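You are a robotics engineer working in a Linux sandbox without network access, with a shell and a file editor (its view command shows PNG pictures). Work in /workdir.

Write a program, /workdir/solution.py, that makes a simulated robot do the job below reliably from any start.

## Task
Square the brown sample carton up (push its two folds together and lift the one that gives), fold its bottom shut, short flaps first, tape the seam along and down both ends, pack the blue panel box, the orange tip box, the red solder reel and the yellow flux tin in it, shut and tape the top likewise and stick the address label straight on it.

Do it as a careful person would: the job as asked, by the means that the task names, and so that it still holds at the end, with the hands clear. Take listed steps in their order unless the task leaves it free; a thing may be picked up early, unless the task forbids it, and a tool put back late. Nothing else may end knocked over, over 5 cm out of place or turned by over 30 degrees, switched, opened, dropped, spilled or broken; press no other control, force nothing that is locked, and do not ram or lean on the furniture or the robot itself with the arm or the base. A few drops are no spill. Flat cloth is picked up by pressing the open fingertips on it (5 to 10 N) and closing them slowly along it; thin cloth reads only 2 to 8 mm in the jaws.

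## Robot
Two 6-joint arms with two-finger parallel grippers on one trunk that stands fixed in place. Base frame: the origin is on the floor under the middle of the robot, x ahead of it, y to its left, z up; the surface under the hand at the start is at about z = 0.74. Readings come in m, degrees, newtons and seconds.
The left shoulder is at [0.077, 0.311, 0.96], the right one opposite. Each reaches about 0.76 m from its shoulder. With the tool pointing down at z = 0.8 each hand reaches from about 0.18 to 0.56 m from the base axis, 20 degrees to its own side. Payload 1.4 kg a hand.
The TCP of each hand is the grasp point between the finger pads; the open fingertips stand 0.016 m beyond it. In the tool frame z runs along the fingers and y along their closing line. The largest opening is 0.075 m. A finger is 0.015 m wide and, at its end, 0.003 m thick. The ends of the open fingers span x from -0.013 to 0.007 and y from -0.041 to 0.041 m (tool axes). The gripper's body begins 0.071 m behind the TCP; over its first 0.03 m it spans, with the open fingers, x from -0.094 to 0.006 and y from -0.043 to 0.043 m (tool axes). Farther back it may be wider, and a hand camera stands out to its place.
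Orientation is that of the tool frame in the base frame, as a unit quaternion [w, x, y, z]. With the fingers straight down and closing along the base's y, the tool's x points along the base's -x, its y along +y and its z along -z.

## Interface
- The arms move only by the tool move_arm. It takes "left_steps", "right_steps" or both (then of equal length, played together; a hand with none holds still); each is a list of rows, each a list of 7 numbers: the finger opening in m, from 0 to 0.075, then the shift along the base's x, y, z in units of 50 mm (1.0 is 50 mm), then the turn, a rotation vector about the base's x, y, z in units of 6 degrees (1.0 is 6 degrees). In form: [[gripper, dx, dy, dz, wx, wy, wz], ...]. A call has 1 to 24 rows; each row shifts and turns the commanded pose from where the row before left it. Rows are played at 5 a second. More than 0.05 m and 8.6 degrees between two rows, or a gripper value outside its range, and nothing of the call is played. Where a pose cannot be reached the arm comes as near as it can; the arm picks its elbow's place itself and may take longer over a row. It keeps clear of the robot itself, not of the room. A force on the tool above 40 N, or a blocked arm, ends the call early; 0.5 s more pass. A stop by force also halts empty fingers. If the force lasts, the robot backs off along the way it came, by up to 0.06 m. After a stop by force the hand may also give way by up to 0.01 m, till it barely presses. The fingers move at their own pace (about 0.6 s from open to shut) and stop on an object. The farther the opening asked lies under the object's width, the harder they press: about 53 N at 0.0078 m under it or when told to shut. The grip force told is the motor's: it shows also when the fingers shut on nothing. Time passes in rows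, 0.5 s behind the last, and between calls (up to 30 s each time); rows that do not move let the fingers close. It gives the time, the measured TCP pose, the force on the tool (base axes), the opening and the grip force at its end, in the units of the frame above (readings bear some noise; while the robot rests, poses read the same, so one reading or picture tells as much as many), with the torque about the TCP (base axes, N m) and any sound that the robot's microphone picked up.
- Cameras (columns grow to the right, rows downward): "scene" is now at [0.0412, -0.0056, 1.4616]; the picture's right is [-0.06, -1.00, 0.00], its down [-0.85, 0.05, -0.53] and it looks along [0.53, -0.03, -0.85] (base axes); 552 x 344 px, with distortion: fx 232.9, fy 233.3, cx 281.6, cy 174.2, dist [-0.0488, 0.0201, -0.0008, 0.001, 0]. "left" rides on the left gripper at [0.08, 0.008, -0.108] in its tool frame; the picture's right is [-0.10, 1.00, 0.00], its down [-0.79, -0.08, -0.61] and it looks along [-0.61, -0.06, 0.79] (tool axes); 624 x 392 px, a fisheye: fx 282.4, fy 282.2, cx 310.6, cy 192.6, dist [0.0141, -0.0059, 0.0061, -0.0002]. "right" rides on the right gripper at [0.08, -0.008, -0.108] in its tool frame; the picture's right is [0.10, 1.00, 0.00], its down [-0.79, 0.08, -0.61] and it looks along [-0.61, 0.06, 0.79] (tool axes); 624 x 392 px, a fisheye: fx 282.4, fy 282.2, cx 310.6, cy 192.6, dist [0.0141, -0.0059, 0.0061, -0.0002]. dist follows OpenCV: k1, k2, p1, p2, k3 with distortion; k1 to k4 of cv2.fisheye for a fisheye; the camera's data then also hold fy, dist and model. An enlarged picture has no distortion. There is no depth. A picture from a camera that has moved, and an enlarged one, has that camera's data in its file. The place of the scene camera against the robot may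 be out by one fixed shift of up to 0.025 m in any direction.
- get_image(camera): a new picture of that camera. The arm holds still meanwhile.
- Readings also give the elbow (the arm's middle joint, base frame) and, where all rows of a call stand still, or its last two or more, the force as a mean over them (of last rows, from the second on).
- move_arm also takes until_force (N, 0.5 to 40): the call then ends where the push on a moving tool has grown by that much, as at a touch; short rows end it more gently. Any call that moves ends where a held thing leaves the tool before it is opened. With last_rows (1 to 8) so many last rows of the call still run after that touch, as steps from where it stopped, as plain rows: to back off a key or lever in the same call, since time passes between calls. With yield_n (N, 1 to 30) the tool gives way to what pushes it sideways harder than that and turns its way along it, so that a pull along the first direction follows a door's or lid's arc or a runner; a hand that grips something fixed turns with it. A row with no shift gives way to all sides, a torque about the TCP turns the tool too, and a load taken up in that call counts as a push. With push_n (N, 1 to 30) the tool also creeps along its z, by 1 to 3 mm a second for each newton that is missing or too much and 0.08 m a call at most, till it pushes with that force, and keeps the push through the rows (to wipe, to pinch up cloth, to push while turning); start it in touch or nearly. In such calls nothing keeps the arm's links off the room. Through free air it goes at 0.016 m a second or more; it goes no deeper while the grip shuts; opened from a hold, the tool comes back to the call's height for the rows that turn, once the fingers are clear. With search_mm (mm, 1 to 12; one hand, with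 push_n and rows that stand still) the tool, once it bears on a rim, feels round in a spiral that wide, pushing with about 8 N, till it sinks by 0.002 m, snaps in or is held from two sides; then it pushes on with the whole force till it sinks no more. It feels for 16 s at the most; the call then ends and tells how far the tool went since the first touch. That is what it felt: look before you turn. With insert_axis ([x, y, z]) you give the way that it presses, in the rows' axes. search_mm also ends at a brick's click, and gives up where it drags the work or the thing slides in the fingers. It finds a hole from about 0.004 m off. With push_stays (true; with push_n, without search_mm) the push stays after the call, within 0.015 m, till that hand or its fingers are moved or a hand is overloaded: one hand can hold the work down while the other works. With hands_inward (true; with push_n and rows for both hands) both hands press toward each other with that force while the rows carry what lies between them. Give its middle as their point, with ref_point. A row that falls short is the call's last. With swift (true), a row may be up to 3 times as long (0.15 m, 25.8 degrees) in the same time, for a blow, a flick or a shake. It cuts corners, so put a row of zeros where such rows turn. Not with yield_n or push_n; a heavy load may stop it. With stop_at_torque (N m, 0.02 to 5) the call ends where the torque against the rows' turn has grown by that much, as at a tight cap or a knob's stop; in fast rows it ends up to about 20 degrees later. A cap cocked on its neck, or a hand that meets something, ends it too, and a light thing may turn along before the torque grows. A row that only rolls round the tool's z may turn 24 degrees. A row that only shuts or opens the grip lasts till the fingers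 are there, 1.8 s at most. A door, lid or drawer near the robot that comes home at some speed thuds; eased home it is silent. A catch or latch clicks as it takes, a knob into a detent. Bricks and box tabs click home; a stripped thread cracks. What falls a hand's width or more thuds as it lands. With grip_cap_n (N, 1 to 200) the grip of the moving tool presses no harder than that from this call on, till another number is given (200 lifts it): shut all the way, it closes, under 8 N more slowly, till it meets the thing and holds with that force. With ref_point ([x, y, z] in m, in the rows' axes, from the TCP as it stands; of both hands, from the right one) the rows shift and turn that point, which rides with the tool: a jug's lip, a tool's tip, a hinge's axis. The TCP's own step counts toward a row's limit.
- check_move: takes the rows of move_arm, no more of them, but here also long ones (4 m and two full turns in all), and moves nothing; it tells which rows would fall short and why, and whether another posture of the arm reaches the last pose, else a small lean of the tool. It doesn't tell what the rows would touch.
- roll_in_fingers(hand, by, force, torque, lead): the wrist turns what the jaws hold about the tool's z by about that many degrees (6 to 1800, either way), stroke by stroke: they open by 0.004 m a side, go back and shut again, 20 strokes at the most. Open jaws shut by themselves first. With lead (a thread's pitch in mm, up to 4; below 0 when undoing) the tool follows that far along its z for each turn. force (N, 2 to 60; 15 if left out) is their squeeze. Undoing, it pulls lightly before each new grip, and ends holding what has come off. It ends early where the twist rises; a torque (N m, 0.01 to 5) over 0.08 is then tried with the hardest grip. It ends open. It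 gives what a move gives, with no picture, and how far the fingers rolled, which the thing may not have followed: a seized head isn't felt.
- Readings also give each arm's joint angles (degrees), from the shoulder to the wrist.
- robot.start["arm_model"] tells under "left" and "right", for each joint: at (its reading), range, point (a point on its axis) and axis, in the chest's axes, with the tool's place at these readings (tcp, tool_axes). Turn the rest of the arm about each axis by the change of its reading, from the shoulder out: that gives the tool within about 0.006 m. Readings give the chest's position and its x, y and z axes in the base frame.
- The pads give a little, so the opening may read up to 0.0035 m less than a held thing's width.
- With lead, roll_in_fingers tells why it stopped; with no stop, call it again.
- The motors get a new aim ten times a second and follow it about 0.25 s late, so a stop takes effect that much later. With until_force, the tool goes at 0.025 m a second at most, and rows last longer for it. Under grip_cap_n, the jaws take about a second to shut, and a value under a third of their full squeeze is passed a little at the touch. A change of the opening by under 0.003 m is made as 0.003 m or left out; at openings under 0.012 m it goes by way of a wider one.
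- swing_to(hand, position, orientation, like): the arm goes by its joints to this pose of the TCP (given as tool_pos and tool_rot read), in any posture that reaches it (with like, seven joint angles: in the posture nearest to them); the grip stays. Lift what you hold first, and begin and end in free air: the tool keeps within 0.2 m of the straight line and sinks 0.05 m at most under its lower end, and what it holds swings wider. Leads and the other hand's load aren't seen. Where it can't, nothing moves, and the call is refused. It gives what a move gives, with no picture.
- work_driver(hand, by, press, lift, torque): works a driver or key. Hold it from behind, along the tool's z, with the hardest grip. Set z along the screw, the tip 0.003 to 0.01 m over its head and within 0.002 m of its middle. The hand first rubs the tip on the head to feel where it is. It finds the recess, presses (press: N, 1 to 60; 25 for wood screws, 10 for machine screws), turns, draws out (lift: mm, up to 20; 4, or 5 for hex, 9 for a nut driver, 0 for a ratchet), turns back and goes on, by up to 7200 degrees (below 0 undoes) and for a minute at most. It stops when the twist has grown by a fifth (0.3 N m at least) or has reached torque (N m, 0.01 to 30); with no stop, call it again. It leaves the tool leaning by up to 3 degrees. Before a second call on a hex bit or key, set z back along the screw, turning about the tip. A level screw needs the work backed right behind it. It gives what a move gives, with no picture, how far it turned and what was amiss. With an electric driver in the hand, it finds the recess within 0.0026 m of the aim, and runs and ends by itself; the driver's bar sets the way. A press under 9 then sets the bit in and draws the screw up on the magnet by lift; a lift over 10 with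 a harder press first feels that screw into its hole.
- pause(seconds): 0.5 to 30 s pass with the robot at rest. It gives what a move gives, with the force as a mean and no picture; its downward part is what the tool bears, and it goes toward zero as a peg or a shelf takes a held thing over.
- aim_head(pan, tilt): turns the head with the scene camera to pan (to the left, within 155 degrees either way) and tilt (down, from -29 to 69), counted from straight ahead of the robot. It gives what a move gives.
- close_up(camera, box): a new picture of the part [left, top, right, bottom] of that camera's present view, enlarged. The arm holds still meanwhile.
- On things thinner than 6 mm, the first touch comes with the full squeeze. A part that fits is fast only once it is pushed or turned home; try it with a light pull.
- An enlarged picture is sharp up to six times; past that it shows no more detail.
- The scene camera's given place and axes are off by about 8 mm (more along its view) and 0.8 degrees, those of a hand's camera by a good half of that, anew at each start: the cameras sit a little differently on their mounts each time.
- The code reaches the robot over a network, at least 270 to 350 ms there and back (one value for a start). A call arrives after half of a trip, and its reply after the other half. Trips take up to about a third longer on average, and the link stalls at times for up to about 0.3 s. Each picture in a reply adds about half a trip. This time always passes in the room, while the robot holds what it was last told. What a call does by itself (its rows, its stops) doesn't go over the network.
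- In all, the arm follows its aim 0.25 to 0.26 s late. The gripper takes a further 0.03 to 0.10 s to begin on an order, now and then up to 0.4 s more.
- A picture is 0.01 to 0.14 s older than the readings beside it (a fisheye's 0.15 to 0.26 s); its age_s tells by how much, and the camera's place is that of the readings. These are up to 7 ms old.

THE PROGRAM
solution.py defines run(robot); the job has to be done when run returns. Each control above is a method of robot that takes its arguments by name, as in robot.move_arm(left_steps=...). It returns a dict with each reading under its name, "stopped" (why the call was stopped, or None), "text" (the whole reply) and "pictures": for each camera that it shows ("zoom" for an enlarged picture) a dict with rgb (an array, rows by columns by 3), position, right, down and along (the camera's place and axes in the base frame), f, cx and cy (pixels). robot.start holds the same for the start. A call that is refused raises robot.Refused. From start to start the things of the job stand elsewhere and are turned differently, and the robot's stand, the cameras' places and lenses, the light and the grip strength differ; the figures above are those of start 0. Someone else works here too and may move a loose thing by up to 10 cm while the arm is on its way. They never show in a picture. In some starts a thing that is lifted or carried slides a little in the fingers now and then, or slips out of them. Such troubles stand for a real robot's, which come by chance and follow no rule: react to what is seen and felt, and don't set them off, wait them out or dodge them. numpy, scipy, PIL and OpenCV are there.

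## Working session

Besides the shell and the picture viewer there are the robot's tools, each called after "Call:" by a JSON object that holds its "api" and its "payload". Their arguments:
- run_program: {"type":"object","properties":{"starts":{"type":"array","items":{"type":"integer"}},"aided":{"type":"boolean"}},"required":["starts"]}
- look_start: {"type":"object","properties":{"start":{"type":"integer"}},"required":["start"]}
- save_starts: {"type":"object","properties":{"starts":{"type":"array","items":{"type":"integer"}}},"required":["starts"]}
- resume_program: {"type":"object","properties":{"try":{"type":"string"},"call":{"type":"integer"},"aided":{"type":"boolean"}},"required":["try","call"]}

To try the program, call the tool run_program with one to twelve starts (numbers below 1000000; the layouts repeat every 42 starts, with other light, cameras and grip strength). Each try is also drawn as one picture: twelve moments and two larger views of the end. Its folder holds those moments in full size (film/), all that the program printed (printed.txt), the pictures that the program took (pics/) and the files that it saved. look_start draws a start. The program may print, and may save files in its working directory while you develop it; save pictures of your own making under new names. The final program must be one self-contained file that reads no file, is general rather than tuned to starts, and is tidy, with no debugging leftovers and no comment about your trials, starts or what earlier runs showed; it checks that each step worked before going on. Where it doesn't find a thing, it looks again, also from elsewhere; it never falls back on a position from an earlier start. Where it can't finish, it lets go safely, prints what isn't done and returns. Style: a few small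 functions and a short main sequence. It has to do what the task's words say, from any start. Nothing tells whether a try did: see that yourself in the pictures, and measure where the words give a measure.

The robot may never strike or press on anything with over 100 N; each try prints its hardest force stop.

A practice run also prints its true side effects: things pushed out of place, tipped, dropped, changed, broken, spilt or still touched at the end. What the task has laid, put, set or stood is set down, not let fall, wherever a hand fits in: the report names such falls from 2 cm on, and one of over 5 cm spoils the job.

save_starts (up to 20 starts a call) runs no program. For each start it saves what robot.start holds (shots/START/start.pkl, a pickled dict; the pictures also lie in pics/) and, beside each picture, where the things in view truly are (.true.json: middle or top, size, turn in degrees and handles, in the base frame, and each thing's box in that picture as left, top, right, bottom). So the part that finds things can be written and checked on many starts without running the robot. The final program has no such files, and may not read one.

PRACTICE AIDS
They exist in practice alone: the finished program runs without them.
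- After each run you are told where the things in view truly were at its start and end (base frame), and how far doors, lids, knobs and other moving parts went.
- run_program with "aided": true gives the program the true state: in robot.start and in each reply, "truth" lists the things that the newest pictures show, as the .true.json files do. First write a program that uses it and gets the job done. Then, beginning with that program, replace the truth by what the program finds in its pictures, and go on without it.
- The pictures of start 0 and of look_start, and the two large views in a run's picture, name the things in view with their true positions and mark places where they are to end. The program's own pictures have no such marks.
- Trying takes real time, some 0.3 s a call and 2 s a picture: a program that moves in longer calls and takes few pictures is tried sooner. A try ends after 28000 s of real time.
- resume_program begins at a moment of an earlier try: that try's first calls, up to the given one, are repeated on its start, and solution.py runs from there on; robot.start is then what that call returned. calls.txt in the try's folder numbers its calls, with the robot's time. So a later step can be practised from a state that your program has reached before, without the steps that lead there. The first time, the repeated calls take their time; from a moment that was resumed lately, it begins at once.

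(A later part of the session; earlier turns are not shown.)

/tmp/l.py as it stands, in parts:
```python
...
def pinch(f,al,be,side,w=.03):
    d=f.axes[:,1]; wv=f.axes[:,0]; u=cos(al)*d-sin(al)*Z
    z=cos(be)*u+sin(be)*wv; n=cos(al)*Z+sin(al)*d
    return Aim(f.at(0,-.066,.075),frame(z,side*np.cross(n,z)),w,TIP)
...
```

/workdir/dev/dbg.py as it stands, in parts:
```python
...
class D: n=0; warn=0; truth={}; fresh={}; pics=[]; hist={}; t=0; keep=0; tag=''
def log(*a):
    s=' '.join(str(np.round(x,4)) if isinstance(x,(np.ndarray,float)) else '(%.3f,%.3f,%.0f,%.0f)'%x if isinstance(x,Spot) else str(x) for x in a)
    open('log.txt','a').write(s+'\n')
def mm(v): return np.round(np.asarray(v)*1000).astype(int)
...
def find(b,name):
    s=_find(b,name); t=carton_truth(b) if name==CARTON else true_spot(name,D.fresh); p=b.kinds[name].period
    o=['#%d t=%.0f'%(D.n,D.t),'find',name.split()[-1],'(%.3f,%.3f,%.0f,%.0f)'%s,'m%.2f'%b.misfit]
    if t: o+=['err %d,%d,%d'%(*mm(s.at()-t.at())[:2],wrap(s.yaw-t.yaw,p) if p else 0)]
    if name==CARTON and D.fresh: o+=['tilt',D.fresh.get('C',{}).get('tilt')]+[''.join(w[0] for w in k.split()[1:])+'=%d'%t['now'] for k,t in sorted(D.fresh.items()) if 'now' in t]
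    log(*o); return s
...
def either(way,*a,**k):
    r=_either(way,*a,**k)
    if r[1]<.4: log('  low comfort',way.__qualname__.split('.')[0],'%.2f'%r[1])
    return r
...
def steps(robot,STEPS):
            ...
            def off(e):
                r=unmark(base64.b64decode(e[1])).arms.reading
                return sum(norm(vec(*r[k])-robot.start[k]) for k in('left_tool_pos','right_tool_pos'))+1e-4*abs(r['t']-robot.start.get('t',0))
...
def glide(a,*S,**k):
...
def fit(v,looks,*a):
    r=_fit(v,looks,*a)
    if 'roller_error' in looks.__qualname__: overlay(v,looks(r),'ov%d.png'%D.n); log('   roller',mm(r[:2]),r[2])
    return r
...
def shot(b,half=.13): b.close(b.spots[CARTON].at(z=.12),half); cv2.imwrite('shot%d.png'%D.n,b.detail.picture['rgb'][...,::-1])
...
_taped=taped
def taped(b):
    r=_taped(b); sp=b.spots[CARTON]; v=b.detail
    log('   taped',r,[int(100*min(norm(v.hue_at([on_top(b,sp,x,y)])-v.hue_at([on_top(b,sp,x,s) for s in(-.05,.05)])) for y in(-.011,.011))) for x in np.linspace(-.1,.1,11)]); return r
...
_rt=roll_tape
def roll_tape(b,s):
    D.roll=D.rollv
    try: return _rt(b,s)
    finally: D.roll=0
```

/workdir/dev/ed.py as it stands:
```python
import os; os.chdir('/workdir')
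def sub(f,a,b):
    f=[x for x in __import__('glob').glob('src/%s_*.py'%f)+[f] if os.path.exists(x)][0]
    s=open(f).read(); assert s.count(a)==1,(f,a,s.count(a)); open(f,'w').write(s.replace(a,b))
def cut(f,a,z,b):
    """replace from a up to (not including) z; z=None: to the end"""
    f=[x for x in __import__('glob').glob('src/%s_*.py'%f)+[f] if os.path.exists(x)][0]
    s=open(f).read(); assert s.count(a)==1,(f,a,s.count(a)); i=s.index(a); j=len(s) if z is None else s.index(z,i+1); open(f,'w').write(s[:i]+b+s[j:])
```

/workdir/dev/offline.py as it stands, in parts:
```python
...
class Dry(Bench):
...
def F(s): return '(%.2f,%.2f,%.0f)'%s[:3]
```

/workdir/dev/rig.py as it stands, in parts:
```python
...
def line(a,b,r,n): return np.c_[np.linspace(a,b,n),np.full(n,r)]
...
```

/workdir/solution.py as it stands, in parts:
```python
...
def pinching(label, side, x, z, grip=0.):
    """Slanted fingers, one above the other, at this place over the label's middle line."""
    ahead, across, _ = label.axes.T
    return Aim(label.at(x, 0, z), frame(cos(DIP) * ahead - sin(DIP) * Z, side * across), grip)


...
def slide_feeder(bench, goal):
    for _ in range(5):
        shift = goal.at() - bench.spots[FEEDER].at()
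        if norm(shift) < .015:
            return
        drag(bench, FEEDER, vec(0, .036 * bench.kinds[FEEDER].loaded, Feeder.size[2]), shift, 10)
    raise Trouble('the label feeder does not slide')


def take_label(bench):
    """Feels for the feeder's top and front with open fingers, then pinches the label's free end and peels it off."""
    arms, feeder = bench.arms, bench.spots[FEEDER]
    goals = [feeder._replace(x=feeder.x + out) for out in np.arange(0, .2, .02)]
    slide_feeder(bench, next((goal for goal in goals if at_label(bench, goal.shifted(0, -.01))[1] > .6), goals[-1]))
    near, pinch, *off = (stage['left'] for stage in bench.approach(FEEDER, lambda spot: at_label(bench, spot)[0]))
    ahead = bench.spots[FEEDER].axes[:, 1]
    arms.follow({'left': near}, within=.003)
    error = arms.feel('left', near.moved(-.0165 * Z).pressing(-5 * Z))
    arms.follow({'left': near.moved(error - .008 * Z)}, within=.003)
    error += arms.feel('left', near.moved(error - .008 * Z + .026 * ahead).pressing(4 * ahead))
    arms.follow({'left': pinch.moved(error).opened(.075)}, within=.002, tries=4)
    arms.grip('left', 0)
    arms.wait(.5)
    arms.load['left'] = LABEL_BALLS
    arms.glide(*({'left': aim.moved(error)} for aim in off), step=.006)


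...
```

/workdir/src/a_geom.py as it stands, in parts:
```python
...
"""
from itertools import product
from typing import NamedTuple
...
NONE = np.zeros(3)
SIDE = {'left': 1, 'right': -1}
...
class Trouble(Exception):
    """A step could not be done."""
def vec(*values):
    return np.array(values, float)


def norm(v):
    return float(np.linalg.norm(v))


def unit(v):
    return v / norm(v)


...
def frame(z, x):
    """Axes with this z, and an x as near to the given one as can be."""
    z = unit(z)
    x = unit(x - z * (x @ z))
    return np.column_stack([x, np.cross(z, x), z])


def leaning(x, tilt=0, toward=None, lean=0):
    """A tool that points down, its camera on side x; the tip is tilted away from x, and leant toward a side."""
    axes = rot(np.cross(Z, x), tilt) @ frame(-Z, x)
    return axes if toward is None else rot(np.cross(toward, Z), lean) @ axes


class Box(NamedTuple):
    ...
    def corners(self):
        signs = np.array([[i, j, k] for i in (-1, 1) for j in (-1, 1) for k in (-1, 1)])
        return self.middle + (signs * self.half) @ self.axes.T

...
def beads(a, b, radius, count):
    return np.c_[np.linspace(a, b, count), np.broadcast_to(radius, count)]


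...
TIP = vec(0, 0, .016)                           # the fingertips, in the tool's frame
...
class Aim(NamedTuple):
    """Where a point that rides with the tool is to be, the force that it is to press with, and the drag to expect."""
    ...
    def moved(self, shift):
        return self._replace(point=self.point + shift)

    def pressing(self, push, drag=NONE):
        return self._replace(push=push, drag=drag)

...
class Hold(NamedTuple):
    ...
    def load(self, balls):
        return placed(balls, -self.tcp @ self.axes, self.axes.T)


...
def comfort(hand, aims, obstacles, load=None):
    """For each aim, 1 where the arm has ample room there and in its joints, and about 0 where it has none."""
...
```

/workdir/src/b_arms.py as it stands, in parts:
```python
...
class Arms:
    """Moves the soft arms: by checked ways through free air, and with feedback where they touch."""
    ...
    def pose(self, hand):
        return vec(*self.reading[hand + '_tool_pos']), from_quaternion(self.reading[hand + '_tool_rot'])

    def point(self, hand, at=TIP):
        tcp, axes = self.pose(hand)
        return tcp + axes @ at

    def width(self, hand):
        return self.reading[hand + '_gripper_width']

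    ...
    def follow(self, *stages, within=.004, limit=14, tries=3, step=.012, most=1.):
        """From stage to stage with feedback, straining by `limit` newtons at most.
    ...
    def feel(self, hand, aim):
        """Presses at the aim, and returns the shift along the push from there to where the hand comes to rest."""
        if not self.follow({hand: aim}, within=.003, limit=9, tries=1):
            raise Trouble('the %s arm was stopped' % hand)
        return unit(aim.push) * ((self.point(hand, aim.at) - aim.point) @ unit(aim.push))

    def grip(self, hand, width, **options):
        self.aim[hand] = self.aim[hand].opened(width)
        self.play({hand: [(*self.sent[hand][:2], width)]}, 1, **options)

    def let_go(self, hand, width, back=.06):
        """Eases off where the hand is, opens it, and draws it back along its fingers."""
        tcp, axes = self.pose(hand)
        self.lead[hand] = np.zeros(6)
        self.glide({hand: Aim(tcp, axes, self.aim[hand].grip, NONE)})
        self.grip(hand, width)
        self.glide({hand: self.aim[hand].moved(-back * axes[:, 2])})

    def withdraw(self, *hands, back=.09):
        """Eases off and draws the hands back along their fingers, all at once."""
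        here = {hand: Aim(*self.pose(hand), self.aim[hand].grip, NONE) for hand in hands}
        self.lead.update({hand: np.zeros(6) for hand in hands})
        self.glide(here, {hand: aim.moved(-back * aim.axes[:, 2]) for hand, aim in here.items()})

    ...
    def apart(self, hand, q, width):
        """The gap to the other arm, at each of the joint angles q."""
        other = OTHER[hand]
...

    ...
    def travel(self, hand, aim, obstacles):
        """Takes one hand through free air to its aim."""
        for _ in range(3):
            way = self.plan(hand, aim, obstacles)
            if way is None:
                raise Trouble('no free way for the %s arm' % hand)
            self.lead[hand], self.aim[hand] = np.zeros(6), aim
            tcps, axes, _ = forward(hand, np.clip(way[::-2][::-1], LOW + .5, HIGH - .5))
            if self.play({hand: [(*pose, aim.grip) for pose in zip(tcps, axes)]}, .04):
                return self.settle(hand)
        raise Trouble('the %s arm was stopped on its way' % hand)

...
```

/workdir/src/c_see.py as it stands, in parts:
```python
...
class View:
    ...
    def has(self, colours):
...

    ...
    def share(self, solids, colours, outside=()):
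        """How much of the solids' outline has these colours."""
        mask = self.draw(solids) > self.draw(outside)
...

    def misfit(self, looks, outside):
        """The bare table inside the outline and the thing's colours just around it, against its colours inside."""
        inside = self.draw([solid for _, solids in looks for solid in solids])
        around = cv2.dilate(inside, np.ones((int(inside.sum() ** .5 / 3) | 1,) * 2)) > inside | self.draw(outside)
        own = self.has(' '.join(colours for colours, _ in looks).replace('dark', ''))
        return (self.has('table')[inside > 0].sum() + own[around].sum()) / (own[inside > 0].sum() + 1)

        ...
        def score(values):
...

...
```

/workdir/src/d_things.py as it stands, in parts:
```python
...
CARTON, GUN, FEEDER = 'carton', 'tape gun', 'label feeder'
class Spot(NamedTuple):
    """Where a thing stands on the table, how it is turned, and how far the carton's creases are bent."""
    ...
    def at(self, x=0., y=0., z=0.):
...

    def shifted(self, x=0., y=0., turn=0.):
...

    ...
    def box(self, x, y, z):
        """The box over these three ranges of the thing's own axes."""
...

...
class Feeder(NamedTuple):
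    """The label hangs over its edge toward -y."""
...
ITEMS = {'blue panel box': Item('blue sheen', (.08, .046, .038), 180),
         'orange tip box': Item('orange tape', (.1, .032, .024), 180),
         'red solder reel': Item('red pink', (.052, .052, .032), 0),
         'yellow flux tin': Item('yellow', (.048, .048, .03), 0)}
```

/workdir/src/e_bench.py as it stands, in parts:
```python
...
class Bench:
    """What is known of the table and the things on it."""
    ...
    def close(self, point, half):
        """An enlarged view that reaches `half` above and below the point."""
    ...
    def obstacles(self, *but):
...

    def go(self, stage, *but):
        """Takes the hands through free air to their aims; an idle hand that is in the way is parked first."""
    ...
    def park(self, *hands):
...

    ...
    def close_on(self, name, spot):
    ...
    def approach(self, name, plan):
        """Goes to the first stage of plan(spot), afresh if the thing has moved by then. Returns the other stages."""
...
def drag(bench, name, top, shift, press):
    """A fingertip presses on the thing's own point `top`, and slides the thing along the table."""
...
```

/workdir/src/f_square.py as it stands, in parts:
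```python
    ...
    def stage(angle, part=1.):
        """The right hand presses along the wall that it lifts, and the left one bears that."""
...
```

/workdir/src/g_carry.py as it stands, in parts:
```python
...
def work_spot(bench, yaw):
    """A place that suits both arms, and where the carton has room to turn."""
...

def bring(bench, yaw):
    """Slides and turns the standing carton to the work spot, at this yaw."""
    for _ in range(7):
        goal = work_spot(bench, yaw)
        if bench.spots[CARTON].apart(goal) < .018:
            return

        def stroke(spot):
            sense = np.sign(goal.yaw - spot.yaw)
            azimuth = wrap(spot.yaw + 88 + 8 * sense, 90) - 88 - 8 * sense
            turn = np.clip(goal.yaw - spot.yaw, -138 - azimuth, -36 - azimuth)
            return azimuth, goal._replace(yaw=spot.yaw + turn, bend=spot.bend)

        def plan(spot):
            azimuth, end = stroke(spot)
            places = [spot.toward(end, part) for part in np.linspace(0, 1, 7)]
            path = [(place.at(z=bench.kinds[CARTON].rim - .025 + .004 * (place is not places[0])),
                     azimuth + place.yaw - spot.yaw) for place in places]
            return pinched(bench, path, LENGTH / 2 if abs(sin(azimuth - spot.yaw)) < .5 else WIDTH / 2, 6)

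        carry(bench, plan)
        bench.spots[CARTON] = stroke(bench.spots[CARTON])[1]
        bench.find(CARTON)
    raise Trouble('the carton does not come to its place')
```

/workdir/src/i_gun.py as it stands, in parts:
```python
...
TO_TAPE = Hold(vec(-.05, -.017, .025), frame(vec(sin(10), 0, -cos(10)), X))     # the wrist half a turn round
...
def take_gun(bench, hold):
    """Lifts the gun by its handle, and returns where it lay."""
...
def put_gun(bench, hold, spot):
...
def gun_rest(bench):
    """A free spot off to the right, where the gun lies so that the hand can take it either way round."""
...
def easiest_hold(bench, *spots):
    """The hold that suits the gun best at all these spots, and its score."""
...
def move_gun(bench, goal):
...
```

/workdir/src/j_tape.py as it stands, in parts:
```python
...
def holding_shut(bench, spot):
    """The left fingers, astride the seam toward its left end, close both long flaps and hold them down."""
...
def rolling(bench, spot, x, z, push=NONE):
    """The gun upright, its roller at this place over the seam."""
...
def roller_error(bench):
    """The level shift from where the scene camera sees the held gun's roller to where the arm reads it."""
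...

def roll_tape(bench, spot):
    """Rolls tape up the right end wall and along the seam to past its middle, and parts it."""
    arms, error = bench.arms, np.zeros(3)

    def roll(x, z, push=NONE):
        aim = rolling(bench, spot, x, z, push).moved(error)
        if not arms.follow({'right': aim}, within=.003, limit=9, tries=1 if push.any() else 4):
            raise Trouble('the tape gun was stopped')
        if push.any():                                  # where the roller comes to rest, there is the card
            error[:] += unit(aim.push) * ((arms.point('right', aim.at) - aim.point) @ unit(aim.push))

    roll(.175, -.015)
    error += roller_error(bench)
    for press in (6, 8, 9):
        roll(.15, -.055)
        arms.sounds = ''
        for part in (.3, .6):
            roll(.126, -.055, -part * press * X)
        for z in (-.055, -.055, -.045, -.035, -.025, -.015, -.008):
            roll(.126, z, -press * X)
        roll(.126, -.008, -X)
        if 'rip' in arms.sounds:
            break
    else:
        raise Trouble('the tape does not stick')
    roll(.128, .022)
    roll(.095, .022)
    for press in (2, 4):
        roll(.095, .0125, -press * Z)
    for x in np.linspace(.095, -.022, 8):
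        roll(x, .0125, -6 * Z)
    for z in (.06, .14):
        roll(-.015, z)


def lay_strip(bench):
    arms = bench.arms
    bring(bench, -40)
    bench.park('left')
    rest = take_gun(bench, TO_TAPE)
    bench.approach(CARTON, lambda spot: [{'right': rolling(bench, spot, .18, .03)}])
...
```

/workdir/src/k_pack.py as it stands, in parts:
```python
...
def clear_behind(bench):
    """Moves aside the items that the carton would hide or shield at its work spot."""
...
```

```bash
cd /workdir && cat > src/l_label.py <<'E'


# ---------------------------------------------------------------- the address label

LABEL_BALLS = beads(TIP + .025 * Z, TIP + .07 * Z, .03, 3)


def pinching(label, side, x, z, grip=0.):
    """Slanted fingers, one above the other, at this place over the label's middle line."""
    ahead, across, _ = label.axes.T
    return Aim(label.at(x, 0, z), frame(ahead - Z, side * across), grip)


def at_label(bench, feeder):
    """The left hand's stages to the label's free end and away with it, and their score."""
    def way(hand, side):
        return [pinching(feeder.shifted(0, -.033, 90), side, x, Feeder.size[2] + z, grip) for x, z, grip in
                ((-.035, .05, .075), (-.016, -.01, .075), (-.03, .001, .075), (-.03, .001, .032), (-.028, .013, .016),
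                 (-.028, .013, 0), (-.04, .03, 0), (-.045, .12, 0))]
    return either(way, bench.obstacles(FEEDER), (-1, 1), hands=['left'])


def slide_feeder(bench, goal):
    for _ in range(5):
        shift = goal.at() - bench.spots[FEEDER].at()
        if norm(shift) < .015:
            return
        drag(bench, FEEDER, vec(0, .036 * bench.kinds[FEEDER].loaded, Feeder.size[2]), shift, 10)
    raise Trouble('the label feeder does not slide')


def peel_label(bench):
    """Feels for the feeder's top and front with open fingers, then pinches the label's free end and peels it off."""
    arms = bench.arms
    near, pinch, *rest = (stage['left'] for stage in bench.approach(FEEDER, lambda spot: at_label(bench, spot)[0]))
    ahead = bench.spots[FEEDER].axes[:, 1]
    arms.follow({'left': near}, within=.003)
    error = arms.feel('left', near.moved(-.0165 * Z).pressing(-5 * Z))
    arms.follow({'left': near.moved(error - .008 * Z)}, within=.003)
    error += arms.feel('left', near.moved(error - .008 * Z + .026 * ahead).pressing(4 * ahead))
    arms.follow({'left': pinch.moved(error)}, within=.002, tries=4)
    for aim in rest:
        arms.glide({'left': aim.moved(error)}, step=.006)


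def take_label(bench):
    """Brings the feeder within reach, and takes the label off it. Returns where the feeder stood."""
    home = bench.find(FEEDER)
    for _ in range(4):
        goals = [bench.spots[FEEDER]._replace(x=bench.spots[FEEDER].x + out) for out in np.arange(0, .2, .02)]
        slide_feeder(bench, next((goal for goal in goals if at_label(bench, goal.shifted(0, -.01))[1] > .6), goals[-1]))
        peel_label(bench)
        bench.arms.load['left'] = LABEL_BALLS
        bench.go(laying(bench, bench.spots[CARTON])[0])
        (_, label), _ = Feeder().looks(bench.spots[FEEDER])
        if bench.close_on(FEEDER, bench.spots[FEEDER]).share(label, 'white') < .25:
            bench.kinds[FEEDER] = Feeder(loaded=False)
            return home
        del bench.arms.load['left']
        bench.find(FEEDER)
    raise Trouble('the label does not come off its feeder')


def label_place(spot):
    return spot.shifted(0, -.036)


def laying(bench, spot):
    """The stages that lay the held label on a long flap, its far end first."""
    axes, top = bench.arms.aim['left'].axes, bench.kinds[CARTON].rim + .004
    side = np.sign(axes[:, 0] @ np.cross(Z, axes[:, 2]))
    return [{'left': pinching(label_place(spot), side, x, top + z)}
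            for x, z in ((-.008, .11), (-.008, .085), (-.008, .066), (-.018, .045), (-.03, .016))]


def pressing_label(bench, x):
    """The right fingertips come down on the label at this place along it."""
    label = label_place(bench.spots[CARTON])
    aim = Aim(label.at(x, 0, bench.kinds[CARTON].rim + .004), leaning(label.axes[:, 0], 30), .036, TIP + .006 * X)
    return [{'right': aim.moved(.014 * Z)}, {'right': aim.pressing(-6 * Z)}]


def label_skew(bench):
    """How far the label on the carton is turned against the seam."""
    def looks(values):
        return [('white', [Spot(*values).box((-.05, .05), (-.031, .031), (top, top + .0005)).corners()])]

    spot, top = bench.find(CARTON), bench.kinds[CARTON].rim + .001
    guesses = [label_place(spot).shifted(x, y)[:3] for x, y in product((-.02, 0, .02), repeat=2)]
    values = bench.detail.fit(looks, guesses, np.diag((.002, .002, 1)))
    if bench.detail.share(looks(values)[0][1], 'white') < .6:
        raise Trouble('the label is not on the carton')
    return values[2] - spot.yaw


def stick_label(bench):
    """The right hand holds the label down while the left one lets go of it, and then presses it on all along."""
    arms = bench.arms
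    bring(bench, -45, within=.05)
    home = take_label(bench)
    arms.follow(*bench.approach(CARTON, lambda spot: laying(bench, spot)), within=.003, step=.006)
    del arms.load['left']
    ahead, stages = bench.spots[CARTON].axes[:, 0], pressing_label(bench, .022)
    bench.go({'right': stages[0]['right'].moved(.03 * Z + .02 * ahead)})
    arms.follow(*stages)
    arms.grip('left', .016)
    arms.glide({'left': arms.aim['left'].moved(.02 * Z - .05 * ahead)}, step=.005)
    arms.withdraw('left', back=.08)
    for x in (0, -.02, -.038, .038):
        arms.glide({'right': arms.aim['right'].pressing(NONE).moved(.014 * Z)})
        arms.follow(*pressing_label(bench, x), tries=2)
    arms.withdraw('right', back=.06)
    bench.park()
    slide_feeder(bench, home)
    bench.park()
    if abs(label_skew(bench)) > 6:
        raise Trouble('the label is stuck on askew')
E
cat > src/m_main.py <<'E'


# ---------------------------------------------------------------- the job

def make_room(bench):
    bench.gun_home = bench.spots[GUN]
    move_gun(bench, gun_rest(bench))
    bench.park()
    clear_behind(bench)
    bench.find(CARTON)


def return_gun(bench):
    """Lays the gun where it was, or as near to there as the hand gets."""
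    goals = [bench.gun_home._replace(x=bench.gun_home.x + out) for out in np.arange(0, .1, .01)]
    move_gun(bench, next((goal for goal in goals if easiest_hold(bench, goal)[1] > .25), goals[-1]))
    bench.park()


STEPS = [('make room', make_room), ('square the carton up', square_up), ('stand it bottom up', stand_up),
         ('fold the short bottom flaps', fold_short), ('fold the long bottom flaps', fold_long),
         ('tape the bottom', tape_seam), ('turn the carton over', turn_over), ('pack it', pack),
         ('fold the short top flaps', fold_short), ('fold the long top flaps', fold_long),
         ('tape the top', tape_seam), ('stick the label on', stick_label), ('put the tape gun back', return_gun)]
E
python3 - <<'E'
exec(open('/workdir/dev/ed.py').read())
sub('g','def bring(bench, yaw):','def bring(bench, yaw, within=.018):')
sub('g','if bench.spots[CARTON].apart(goal) < .018:','if bench.spots[CARTON].apart(goal) < within:')
sub('h','        bring(bench, yaw)\n','        bring(bench, yaw, .018 if bench.spots[CARTON].bend > -15 else .08)\n')
sub('j','''        aim = rolling(bench, spot, x, z, push).moved(error)
        if not arms.follow({'right': aim}, within=.003, limit=9, tries=1 if push.any() else 4):
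            raise Trouble('the tape gun was stopped')
        if push.any():                                  # where the roller comes to rest, there is the card
            error[:] += unit(aim.push) * ((arms.point('right', aim.at) - aim.point) @ unit(aim.push))
''','''        aim = rolling(bench, spot, x, z, push).moved(error)
        if push.any():
            error[:] += arms.feel('right', aim)
        elif not arms.follow({'right': aim}, within=.003, limit=9, tries=4):
            raise Trouble('the tape gun was stopped')
''')
E
cat > dev/x3.py <<'E'
NAMES='aside square stand short long tape over pack short2 long2 tape2 label home'.split()
def shots(f):
    def g(b):
        f(b); shot(b,.17)
    return g
_ls=label_skew
def label_skew(b):
    r=_ls(b); t=D.fresh.get('address label',{}); log('   label skew',r,'true',t.get('centre'),t.get('yaw'),D.fresh.get('C',{}).get('yaw')); return r
def run(robot):
    steps(robot,[(n,shots(f)) for n,(_,f) in zip(NAMES,STEPS)])
E
dev/mk dev/dbg.py dev/x3.py; cat > /tmp/g.py <<'E'
exec(open('/workdir/dev/offline.py').read())
for n in range(20):
    b=Dry(n); g=b.spots[GUN]; f=b.spots[FEEDER]
    for k in list(ITEMS)+[CARTON]: del b.spots[k]
    print(n,F(g),[round(float(easiest_hold(b,g._replace(x=g.x+o))[1]),2) for o in (0,.01,.02,.03,.04,.05)] if g.x<.42 else '',F(f),next((round(o,2) for o in np.arange(0,.2,.02) if at_label(b,f._replace(x=f.x+o).shifted(0,-.01))[1]>.6),None))
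E
cat dev/lib.py | head -5; python3 /tmp/g.py
```

```text
18:18:21
import glob,pickle,sys,time
for f in sorted(glob.glob('/workdir/src/*.py'))+['/workdir/dev/dbg.py']: exec(compile(open(f).read(),f,'exec'))
PAL=np.array([(200,140,80),(255,0,0),(128,128,128),(90,150,200),(20,80,150),(0,140,255),(0,0,255),(0,255,255),(0,0,0),(255,255,255)],np.uint8)
def pics(pat): return [(d,pickle.load(open(d+'/pics.pkl','rb'))) for d in sorted(glob.glob('/workdir/runs/'+pat))]
def overlay(v,looks,K=1,im=None,col=(0,255,0)):
0 (0.42,-0.31,10) [0.7, 0.7, 0.7, 0.7, 0.7, 0.7] (0.36,0.29,-103) 0.06
1 (0.52,-0.26,10)  (0.48,0.34,-90) 0.0
2 (0.47,-0.31,10)  (0.48,0.28,-96) 0.0
3 (0.47,-0.26,10)  (0.43,0.34,-90) 0.0
4 (0.52,-0.31,10)  (0.48,0.28,-90) 0.0
5 (0.47,-0.26,10)  (0.51,0.31,-92) 0.0
6 (0.37,-0.26,10) [0.7, 0.7, 0.7, 0.7, 0.7, 0.7] (0.33,0.34,-122) 0.06
7 (0.42,-0.36,10) [0.7, 0.7, 0.7, 0.7, 0.7, 0.7] (0.38,0.23,-90) 0.04
8 (0.32,-0.26,10) [-0.12, 0.27, 0.65, 0.7, 0.7, 0.7] (0.27,0.35,-88) 0.18
9 (0.42,-0.31,10) [0.7, 0.7, 0.7, 0.7, 0.7, 0.7] (0.38,0.28,-90) 0.06
10 (0.47,-0.31,10)  (0.43,0.28,-90) 0.02
11 (0.52,-0.31,10)  (0.48,0.28,-90) 0.0
12 (0.37,-0.31,10) [0.7, 0.7, 0.7, 0.7, 0.7, 0.7] (0.27,0.25,-80) 0.14
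13 (0.42,-0.26,10) [0.7, 0.7, 0.7, 0.7, 0.7, 0.7] (0.43,0.37,-94) 0.0
14 (0.47,-0.36,10)  (0.40,0.20,-79) 0.0
15 (0.37,-0.26,10) [0.7, 0.7, 0.7, 0.7, 0.7, 0.7] (0.26,0.36,-92) 0.16
16 (0.37,-0.26,10) [0.7, 0.7, 0.7, 0.7, 0.7, 0.7] (0.31,0.33,-92) 0.12
17 (0.47,-0.26,10)  (0.43,0.34,-90) 0.0
18 (0.42,-0.36,10) [0.7, 0.7, 0.7, 0.7, 0.7, 0.7] (0.38,0.24,-98) 0.06
19 (0.37,-0.36,10) [0.7, 0.7, 0.7, 0.7, 0.7, 0.7] (0.33,0.33,-98) 0.08
```

```bash
cd /workdir && cat > dev/x4.py <<'E'
_r=run
def run(robot):
    _u=globals()['unmark']
    def u(*a):
        b=_u(*a); b.kinds[FEEDER]=Feeder(); b.gun_home=Spot(.519,-.256,10); return b
    globals()['unmark']=u
    _g=Arms.glide
    def g(a,*S,**k):
        r=_g(a,*S,**k)
        if D.tag=='label' and 'left' in S[-1] and S[-1]['left'].point[1]>.25 and S[-1]['left'].grip<.07:
            D.b.close(a.point('left'),.085); t=D.fresh.get('address label',{}); log(mm(a.point('left')-S[-1]['left'].point),a.reading['left_ft_force'],a.width('left'),t.get('centre'),t.get('foot_top_z'))
        return r
    Arms.glide=g
    _r(robot)
E
dev/res "096_start1:tape2" dev/x3.py dev/x4.py
```

```text
runs/096_start1 tape2 call 945
18:18:38
```

Call:
{"api": "resume_program", "payload": {"try": "096_start1", "call": 945, "aided": true}}

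```text
start 1: the program ran to its end; ended at 1969 s after 36 calls; force stops 0; side effects: so label is still touched; picture: runs/100_start1/film.png
truly, at the start (base frame, m): blue panel box middle [0.692, 0.183, 0.759], turned -10.0 degrees; brown sample carton inside top [0.463, 0.144, 0.818], turned -92.0 degrees; orange tip box middle [0.599, -0.431, 0.752], turned -138.0 degrees; red solder reel middle [0.619, 0.311, 0.756], turned 157.0 degrees; yellow flux tin middle [0.443, -0.392, 0.755], turned 170.0 degrees; address label middle [0.448, 0.335, 0.815], turned -90.0 degrees; brown sample carton back bottom flap middle [0.414, -0.005, 0.751], turned to 0.0 degrees (shut 90.0, open 0.0); brown sample carton back wall middle [0.501, -0.007, 0.751], turned to 178.0 degrees (shut 90.0, open 0.0); brown sample carton front bottom flap middle [0.419, 0.145, 0.742], turned to 0.0 degrees (shut 90.0, open 0.0); brown sample carton left bottom flap middle [0.424, 0.18, 0.748], turned to 0.0 degrees (shut 90.0, open 0.0); label feeder middle [0.481, 0.335, 0.777], turned -90.0 degrees; brown sample carton back top flap middle [0.587, -0.01, 0.751], turned to 0.0 degrees (shut 90.0, open 0.0); red tape gun middle [0.519, -0.256, 0.769], turned 10.0 degrees; brown sample carton left wall middle [0.506, 0.178, 0.748], turned to 2.0 degrees (shut 90.0, open 0.0); brown sample carton front top flap middle [0.592, 0.14, 0.742], turned to 0.0 degrees (shut 90.0, open 0.0)
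truly, at the end (base frame, m): brown sample carton middle [0.488, 0.038, 0.79], turned -45.0 degrees; address label middle [0.258, 0.4, 0.958], turned -160.0 degrees; label feeder middle [0.481, 0.335, 0.777], turned -90.0 degrees; red tape gun middle [0.519, -0.363, 0.769], turned 93.0 degrees; brown sample carton left wall middle [0.355, 0.062, 0.79], turned to 89.6 degrees (shut 90.0, open 0.0); brown sample carton back wall middle [0.38, -0.071, 0.79], turned to 90.4 degrees (shut 90.0, open 0.0); brown sample carton left top flap middle [0.382, 0.035, 0.834], turned to 89.9 degrees (shut 90.0, open 0.0); brown sample carton back top flap middle [0.407, -0.044, 0.838], turned to 90.2 degrees (shut 90.0, open 0.0); brown sample carton right top flap middle [0.486, -0.069, 0.834], turned to 89.9 degrees (shut 90.0, open 0.0)
truly, parts that move: brown sample carton back bottom flap turns from 90 (shut) to 0 (open) degrees: 0 at the start, 0 to 0 on the way, 0 at the end; brown sample carton back wall turns from 90 (shut) to 0 (open) degrees: 178 at the start, 90.4 to 178 on the way, 90.4 at the end; brown sample carton front bottom flap turns from 90 (shut) to 0 (open) degrees: 0 at the start, 0 to 0 on the way, 0 at the end; brown sample carton left bottom flap turns from 90 (shut) to 0 (open) degrees: 0 at the start, 0 to 0 on the way, 0 at the end; brown sample carton back top flap turns from 90 (shut) to 0 (open) degrees: 0 at the start, 0 to 90.2 on the way, 90.2 at the end; brown sample carton left wall turns from 90 (shut) to 0 (open) degrees: 2 at the start, 2 to 89.6 on the way, 89.6 at the end; brown sample carton front top flap turns from 90 (shut) to 0 (open) degrees: 0 at the start, 0 to 90.1 on the way, 90.1 at the end; brown sample carton left top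 flap turns from 90 (shut) to 0 (open) degrees: 89.9 at the start, 89.9 to 89.9 on the way, 89.9 at the end
```

```bash
cd /workdir && dev/lg 100 - 70; ls runs/100*/ | tr '\n' ' '
```

```text
runs/100_start1
#946 t=0 find feeder (0.480,0.333,-90,0) m0.18 err -1,-2,0
#948 t=1922 find feeder (0.480,0.334,-89,0) m0.14 err -1,-1,1
[1 1 1] [-0.3, 0.4, 0.5] 0.0326 [0.448, 0.335, 0.815] [0.814, 0.816]
[-1 1 -1] [0.4, 0.7, -0.7] 0.0159 [0.45, 0.335, 0.823] [0.815, 0.831]
[2 1 3] [-1.8, 0.3, 0.2] 0.0004 [0.455, 0.336, 0.828] [0.815, 0.842]
[3 1 0] [0.8, 0.6, -0.6] 0.0004 [0.442, 0.334, 0.836] [0.815, 0.856]
[2 3 -4] [-0.1, -0.7, -1.5] 0.0004 [0.425, 0.336, 0.901] [0.863, 0.94]
 no match label feeder m0.71
 no match label feeder m1435.00
 no match label feeder m0.81
 no match label feeder m1.30
 f(b); shot(b,.17)
 home = take_label(bench)
 bench.find(FEEDER)
 s=_find(b,name); t=carton_truth(b) if name==CARTON else true_spot(name,D.fresh); p=b.kinds[name].period
<run_path>.Trouble: the label feeder is nowhere to be seen
real 61 sim 1968 calls 981
calls.txt film film.png log.txt pics pics.pkl printed.txt solution.py 
```

```bash
cd /workdir && python3 - <<'E'
exec(open('/workdir/dev/ed.py').read())
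sub('c',"""own = self.has(' '.join(colours for colours, _ in looks).replace('dark', ''))""","""own = self.has(' '.join(colours for colours, _ in looks).replace('dark', '') or 'dark')""")
cut('l','def take_label','def label_place','''def sloping(bench, spot, x, z):
    """The left hand, rolled as it is, holds the label along the spot's x."""
    axes = bench.arms.aim['left'].axes
    return {'left': pinching(spot, np.sign(axes[:, 0] @ np.cross(Z, axes[:, 2])), x, z)}


def holds_label(bench):
    """Shows the left fingers to the scene camera, which looks for white beyond them."""
    bench.go(sloping(bench, Spot(.44, .06, -75), 0, .23))
    label = Box(bench.arms.point('left', TIP + .045 * Z), vec(.018, .002, .025), bench.arms.pose('left')[1])
    return bench.close(label.middle, .1).share([label.corners()], 'white') > .4


def take_label(bench):
    """Brings the feeder within reach, and takes the label off it."""
    for _ in range(4):
        goals = [bench.spots[FEEDER]._replace(x=bench.spots[FEEDER].x + out) for out in np.arange(0, .2, .02)]
        slide_feeder(bench, next((goal for goal in goals if at_label(bench, goal.shifted(0, -.01))[1] > .6), goals[-1]))
        peel_label(bench)
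        bench.arms.load['left'] = LABEL_BALLS
        if holds_label(bench):
            bench.kinds[FEEDER] = Feeder(loaded=False)
            return
        del bench.arms.load['left']
        bench.find(FEEDER)
    raise Trouble('the label does not come off its feeder')


''')
cut('l','def laying','def pressing_label','''def laying(bench, spot):
    """The stages that lay the held label on a long flap, its far end first."""
    return [sloping(bench, label_place(spot), x, bench.kinds[CARTON].rim + z)
            for x, z in ((-.008, .114), (-.008, .089), (-.008, .07), (-.018, .049), (-.03, .02))]


''')
sub('l','    home = take_label(bench)\n','    home = bench.find(FEEDER)\n    take_label(bench)\n')
E
cat > /tmp/g.py <<'E'
exec(open('/workdir/dev/offline.py').read())
b=Dry(1)
for sp in(Spot(.44,.06,-75),Spot(.44,.0,-75)): print([comfort('left',[pinching(sp,s,0,.23)],b.furniture,LABEL_BALLS)[0] for s in(1,-1)])
for x in(.33,.36,.39,.45,.5):
  for yaw in(-30,-45,-60): print(x,yaw,[round(comfort('left',[pinching(label_place(Spot(x,-.02,yaw)),s,a,z) for a,z in((-.008,.214),(-.03,.12),(-.08,.14))],b.furniture).min(),2) for s in(1,-1)],end=' | ')
  print()
E
python3 /tmp/g.py; dev/res "096_start1:tape2" dev/x3.py dev/x4.py
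```

```text
[np.float64(-1.0366100324365846), np.float64(1.0)]
[np.float64(-0.4142133696566402), np.float64(1.0)]
0.33 -30 [np.float64(0.07), np.float64(0.06)] | 0.33 -45 [np.float64(-0.05), np.float64(1.0)] | 0.33 -60 [np.float64(0.18), np.float64(1.0)] | 
0.36 -30 [np.float64(0.6), np.float64(0.44)] | 0.36 -45 [np.float64(0.61), np.float64(1.0)] | 0.36 -60 [np.float64(0.89), np.float64(1.0)] | 
0.39 -30 [np.float64(1.0), np.float64(0.77)] | 0.39 -45 [np.float64(1.0), np.float64(1.0)] | 0.39 -60 [np.float64(1.0), np.float64(1.0)] | 
0.45 -30 [np.float64(1.0), np.float64(1.0)] | 0.45 -45 [np.float64(1.0), np.float64(1.0)] | 0.45 -60 [np.float64(0.95), np.float64(1.0)] | 
0.5 -30 [np.float64(1.0), np.float64(1.0)] | 0.5 -45 [np.float64(1.0), np.float64(1.0)] | 0.5 -60 [np.float64(0.64), np.float64(1.0)] | 
runs/096_start1 tape2 call 945
18:21:34
```

```bash
cd /workdir && python3 - <<'E'
exec(open('/workdir/dev/ed.py').read())
sub('l','def pinching(label, side, x, z, grip=0.):','def pinching(label, side, x, z, grip=0., slope=1.):')
sub('l','frame(ahead - Z, side * across)','frame(ahead - slope * Z, side * across)')
sub('l','def sloping(bench, spot, x, z):','def sloping(bench, spot, x, z, slope=1.):')
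sub('l','axes[:, 2])), x, z)}','axes[:, 2])), x, z, 0., slope)}')
sub('l','Spot(.44, .06, -75), 0, .23)','Spot(.46, -.06, -48), 0, .22, .3)')
E
cat > /tmp/g.py <<'E'
exec(open('/workdir/dev/offline.py').read())
b=Dry(1)
print([comfort('left',[pinching(Spot(.46,-.06,-48),s,0,.22,0,.3)],b.furniture,LABEL_BALLS)[0] for s in(1,-1)])
for x in(.33,.36,.39,.45,.5):
  for yaw in(-35,-45,-55): print(x,yaw,[float(round(comfort('left',[pinching(label_place(Spot(x,-.02,yaw)),s,a,z) for a,z in((-.008,.214),(-.03,.12),(-.08,.14))],b.furniture).min(),2)) for s in(1,-1)],end=' | ')
  print()
print([F(work_spot(Dry(n),0)) for n in (0,6,8,12,15)])
E
python3 /tmp/g.py; dev/res "096_start1:tape2" dev/x3.py dev/x4.py
```

```text
[np.float64(1.0), np.float64(1.0)]
0.33 -35 [-0.01, 0.59] | 0.33 -45 [-0.05, 1.0] | 0.33 -55 [0.06, 1.0] | 
0.36 -35 [0.6, 0.95] | 0.36 -45 [0.61, 1.0] | 0.36 -55 [0.74, 1.0] | 
0.39 -35 [1.0, 1.0] | 0.39 -45 [1.0, 1.0] | 0.39 -55 [1.0, 1.0] | 
0.45 -35 [1.0, 1.0] | 0.45 -45 [1.0, 1.0] | 0.45 -55 [1.0, 1.0] | 
0.5 -35 [1.0, 1.0] | 0.5 -45 [1.0, 1.0] | 0.5 -55 [1.0, 1.0] | 
['(0.39,-0.02,0)', '(0.32,-0.00,0)', '(0.39,0.01,0)', '(0.39,-0.02,0)', '(0.35,-0.00,0)']
runs/096_start1 tape2 call 945
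18:22:02
```

Call:
{"api": "resume_program", "payload": {"try": "096_start1", "call": 945, "aided": true}}

```text
start 1: the program ran to its end; ended at 2063 s after 82 calls; force stops 0; side effects: none; picture: runs/101_start1/film.png
truly, at the start (base frame, m): blue panel box middle [0.692, 0.183, 0.759], turned -10.0 degrees; brown sample carton inside top [0.463, 0.144, 0.818], turned -92.0 degrees; orange tip box middle [0.599, -0.431, 0.752], turned -138.0 degrees; red solder reel middle [0.619, 0.311, 0.756], turned 157.0 degrees; yellow flux tin middle [0.443, -0.392, 0.755], turned 170.0 degrees; address label middle [0.448, 0.335, 0.815], turned -90.0 degrees; brown sample carton back bottom flap middle [0.414, -0.005, 0.751], turned to 0.0 degrees (shut 90.0, open 0.0); brown sample carton back wall middle [0.501, -0.007, 0.751], turned to 178.0 degrees (shut 90.0, open 0.0); brown sample carton front bottom flap middle [0.419, 0.145, 0.742], turned to 0.0 degrees (shut 90.0, open 0.0); brown sample carton left bottom flap middle [0.424, 0.18, 0.748], turned to 0.0 degrees (shut 90.0, open 0.0); label feeder middle [0.481, 0.335, 0.777], turned -90.0 degrees; brown sample carton back top flap middle [0.587, -0.01, 0.751], turned to 0.0 degrees (shut 90.0, open 0.0); red tape gun middle [0.519, -0.256, 0.769], turned 10.0 degrees; brown sample carton left wall middle [0.506, 0.178, 0.748], turned to 2.0 degrees (shut 90.0, open 0.0); brown sample carton front top flap middle [0.592, 0.14, 0.742], turned to 0.0 degrees (shut 90.0, open 0.0)
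truly, at the end (base frame, m): brown sample carton middle [0.487, 0.039, 0.79], turned -45.0 degrees; address label middle [0.406, -0.038, 0.84], turned -135.0 degrees; label feeder middle [0.481, 0.335, 0.777], turned -90.0 degrees; red tape gun middle [0.515, -0.253, 0.769], turned 14.0 degrees; brown sample carton left wall middle [0.354, 0.064, 0.79], turned to 89.6 degrees (shut 90.0, open 0.0); brown sample carton left top flap middle [0.381, 0.037, 0.834], turned to 89.8 degrees (shut 90.0, open 0.0); brown sample carton back wall middle [0.379, -0.07, 0.79], turned to 90.4 degrees (shut 90.0, open 0.0); brown sample carton back top flap middle [0.406, -0.043, 0.838], turned to 90.1 degrees (shut 90.0, open 0.0); brown sample carton right top flap middle [0.485, -0.068, 0.834], turned to 89.8 degrees (shut 90.0, open 0.0)
truly, parts that move: brown sample carton back bottom flap turns from 90 (shut) to 0 (open) degrees: 0 at the start, 0 to 0 on the way, 0 at the end; brown sample carton back wall turns from 90 (shut) to 0 (open) degrees: 178 at the start, 90.4 to 178 on the way, 90.4 at the end; brown sample carton front bottom flap turns from 90 (shut) to 0 (open) degrees: 0 at the start, 0 to 0 on the way, 0 at the end; brown sample carton left bottom flap turns from 90 (shut) to 0 (open) degrees: 0 at the start, 0 to 0 on the way, 0 at the end; brown sample carton back top flap turns from 90 (shut) to 0 (open) degrees: 0 at the start, 0 to 90.2 on the way, 90.1 at the end; brown sample carton left wall turns from 90 (shut) to 0 (open) degrees: 2 at the start, 2 to 89.6 on the way, 89.6 at the end; brown sample carton front top flap turns from 90 (shut) to 0 (open) degrees: 0 at the start, 0 to 90.1 on the way, 90.1 at the end; brown sample carton left top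 flap turns from 90 (shut) to 0 (open) degrees: 89.9 at the start, 89.8 to 89.9 on the way, 89.8 at the end
```

```bash
cd /workdir && dev/lg 101 - 70; ls runs/101*/ | tr '\n' ' '
```

```text
runs/101_start1
#946 t=0 find feeder (0.480,0.333,-90,0) m0.18 err -1,-2,0
#948 t=1922 find feeder (0.480,0.334,-89,0) m0.14 err -1,-1,1
[0 0 1] [0.3, -0.2, 0.1] 0.0326 [0.448, 0.335, 0.815] [0.814, 0.816]
[-5 -1 -6] [0.5, 0.7, -2.5] 0.0159 [0.449, 0.335, 0.82] [0.815, 0.826]
[0 0 1] [-1.2, -0.7, 0.3] 0.0004 [0.453, 0.335, 0.827] [0.815, 0.839]
[2 0 1] [1.2, 0.4, -0.4] 0.0004 [0.442, 0.335, 0.835] [0.815, 0.856]
[1 0 -2] [-0.2, -0.5, -1.6] 0.0004 [0.424, 0.335, 0.904] [0.865, 0.942]
#973 t=1960 find carton (0.436,-0.018,-44,90) m0.01 err 2,-1,1 tilt 90 btf=90 ftf=90 ltf=89 lw=89 rtf=89
#1007 t=2024 find carton (0.434,-0.018,-44,90) m0.01 tilt 90 btf=90 ltf=89 lw=89 rtf=89
 label skew -1.5 true [0.406, -0.038, 0.84] -135.0 -45.0
== label call 1008 t=2024
#1010 t=2031 find gun (0.522,-0.368,94,0) m0.01 err 3,-5,0
#1024 t=2058 find gun (0.518,-0.254,14,0) m0.01 err 3,-1,0
== home call 1027 t=2062
real 146 sim 2062 calls 1027
calls.txt film film.png log.txt pics pics.pkl printed.txt shot1008.png shot1027.png solution.py state.pkl 
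```

```bash
cd /workdir && python3 - <<'E'
exec(open('/workdir/dev/ed.py').read())
sub('l','bring(bench, -45, within=.05)','bring(bench, -45, within=.035)')
cut('j','def roll_tape','def taped','''def roll_tape(bench, spot):
    """Rolls tape up the right end wall and along the seam to past its middle."""
    arms, error = bench.arms, np.zeros(3)

    def roll(x, z, push=NONE):
        aim = rolling(bench, spot, x, z, push).moved(error)
        if push.any():
            felt = arms.feel('right', aim)
            error[:] += felt
            if felt[2] < -.014:
                raise Trouble('the roller slid off the carton')
        elif not arms.follow({'right': aim}, within=.003, limit=9, tries=4):
            raise Trouble('the tape gun was stopped')

    roll(.175, -.015)
    error += roller_error(bench)
    for press in (6, 8, 9):
        roll(.15, -.055)
        arms.sounds = ''
        for part in (.3, .6):
            roll(.126, -.055, -part * press * X)
        for z in (-.055, -.055, -.045, -.035, -.025, -.015, -.008):
            roll(.126, z, -press * X)
        roll(.126, -.008, -X)
        if 'rip' in arms.sounds:
            break
    else:
        raise Trouble('the tape does not stick')
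    roll(.128, .022)
    roll(.095, .022)
    for press in (2, 4):
        roll(.095, .0125, -press * Z)
    for x in np.linspace(.095, -.022, 8):
        roll(x, .0125, -6 * Z)


def lay_strip(bench):
    """One strip of tape while the left hand holds the flaps shut; whether the gun rolled all the way."""
    arms = bench.arms
    bring(bench, -40)
    bench.park('left')
    rest = take_gun(bench, TO_TAPE)
    try:
        bench.approach(CARTON, lambda spot: [{'right': rolling(bench, spot, .18, .03)}])
        arms.follow(*bench.approach(CARTON, lambda spot: holding_shut(bench, spot)), limit=12, tries=2)
        bench.spots[CARTON] = bench.spots[CARTON]._replace(bend=90)
        roll_tape(bench, bench.find(CARTON))
        rolled = True
    except Trouble as trouble:
        print('Taping:', trouble)
        rolled = False
    here = arms.aim['right']._replace(point=arms.point('right', arms.aim['right'].at), push=NONE)
    arms.lead['right'] = np.zeros(6)
    arms.glide(*({'right': here.moved(up * Z + .007 * bench.spots[CARTON].axes[:, 0])} for up in (.04, .135)))   # parts the tape
    arms.withdraw('left')
    put_gun(bench, TO_TAPE, rest)
    bench.park()
    bench.find(CARTON)
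    return rolled


''')
sub('j','''        for _ in range(3):
            lay_strip(bench)
            if taped(bench):
                break
        else:
            raise Trouble('the seam is not taped')''','''        if not any(lay_strip(bench) and taped(bench) for _ in range(3)):
            raise Trouble('the seam is not taped')''')
open('/workdir/src/m_main.py','a').write('''

def give_up(bench):
    """Sets down what the hands hold, and takes them clear."""
    arms = bench.arms
    for hand in SIDE:
        with suppress(Trouble, arms.robot.Refused):
            if arms.load.pop(hand, None) is not None:
                arms.glide({hand: Aim(*arms.pose(hand), 0., NONE).moved(-.25 * Z)}, until_force=8)
            arms.let_go(hand, .06)
    with suppress(Trouble, arms.robot.Refused):
        bench.park()


def run(robot):
    bench = Bench(Arms(robot))
    steps = [('calibrate the camera', Bench.calibrate), ('find all things', Bench.survey), *STEPS]
    for number, (_, step) in enumerate(steps):
        try:
            step(bench)
        except (Trouble, robot.Refused) as trouble:
            give_up(bench)
            print('Stopped because %s. Not done: %s.' % (trouble, ', '.join(what for what, _ in steps[number:])))
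            return
    print('The carton is packed, taped and labelled.')
''')
E
head -12 src/a_geom.py; sed -i 's/^from itertools import product/from contextlib import suppress\nfrom itertools import product/' src/a_geom.py; cat >> dev/dbg.py <<'E'
_print=print
def print(*a): log('  PRINT',*a); _print(*a)
E
cat > dev/sum <<'E'
#!/bin/bash
# sum <run prefix> [lines]: marks, warnings and the end of each log
cd /workdir; for d in runs/$1*; do echo "$d: $(grep '^==' $d/log.txt | awk '{printf "%s:%s ",$2,$4}')"; grep -E '^  ! |PRINT|low comfort|taped|in carton|label skew' $d/log.txt | grep -v -E "heard: (snap|rip|snap, rip)'\]" | cut -c1-150 | sed -E 's/ +/ /g; s/move_arm //' | head -${3:-12}; sed -n "$(grep -n '^==' $d/log.txt | tail -1 | cut -d: -f1),\$p" $d/log.txt | grep -v -E '^  ! |^==|^ +(File|D.tag|~|raise|steps|f\(b|\^)|^Traceback|^$' | sed -E 's/ [a-z]{2,3}f=-?[01]\b//g; s/ +/ /g' | cut -c1-140 | tail -${2:-5}; done
E
chmod +x dev/sum; dev/mk dev/dbg.py dev/x3.py
```

```text
"""Squares up, tapes, packs and labels the sample carton with two arms.

Lengths are in metres and angles in degrees, in the robot's base frame.
"""
from itertools import product
from typing import NamedTuple

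import cv2
import numpy as np
from scipy.optimize import least_squares


18:26:17
```

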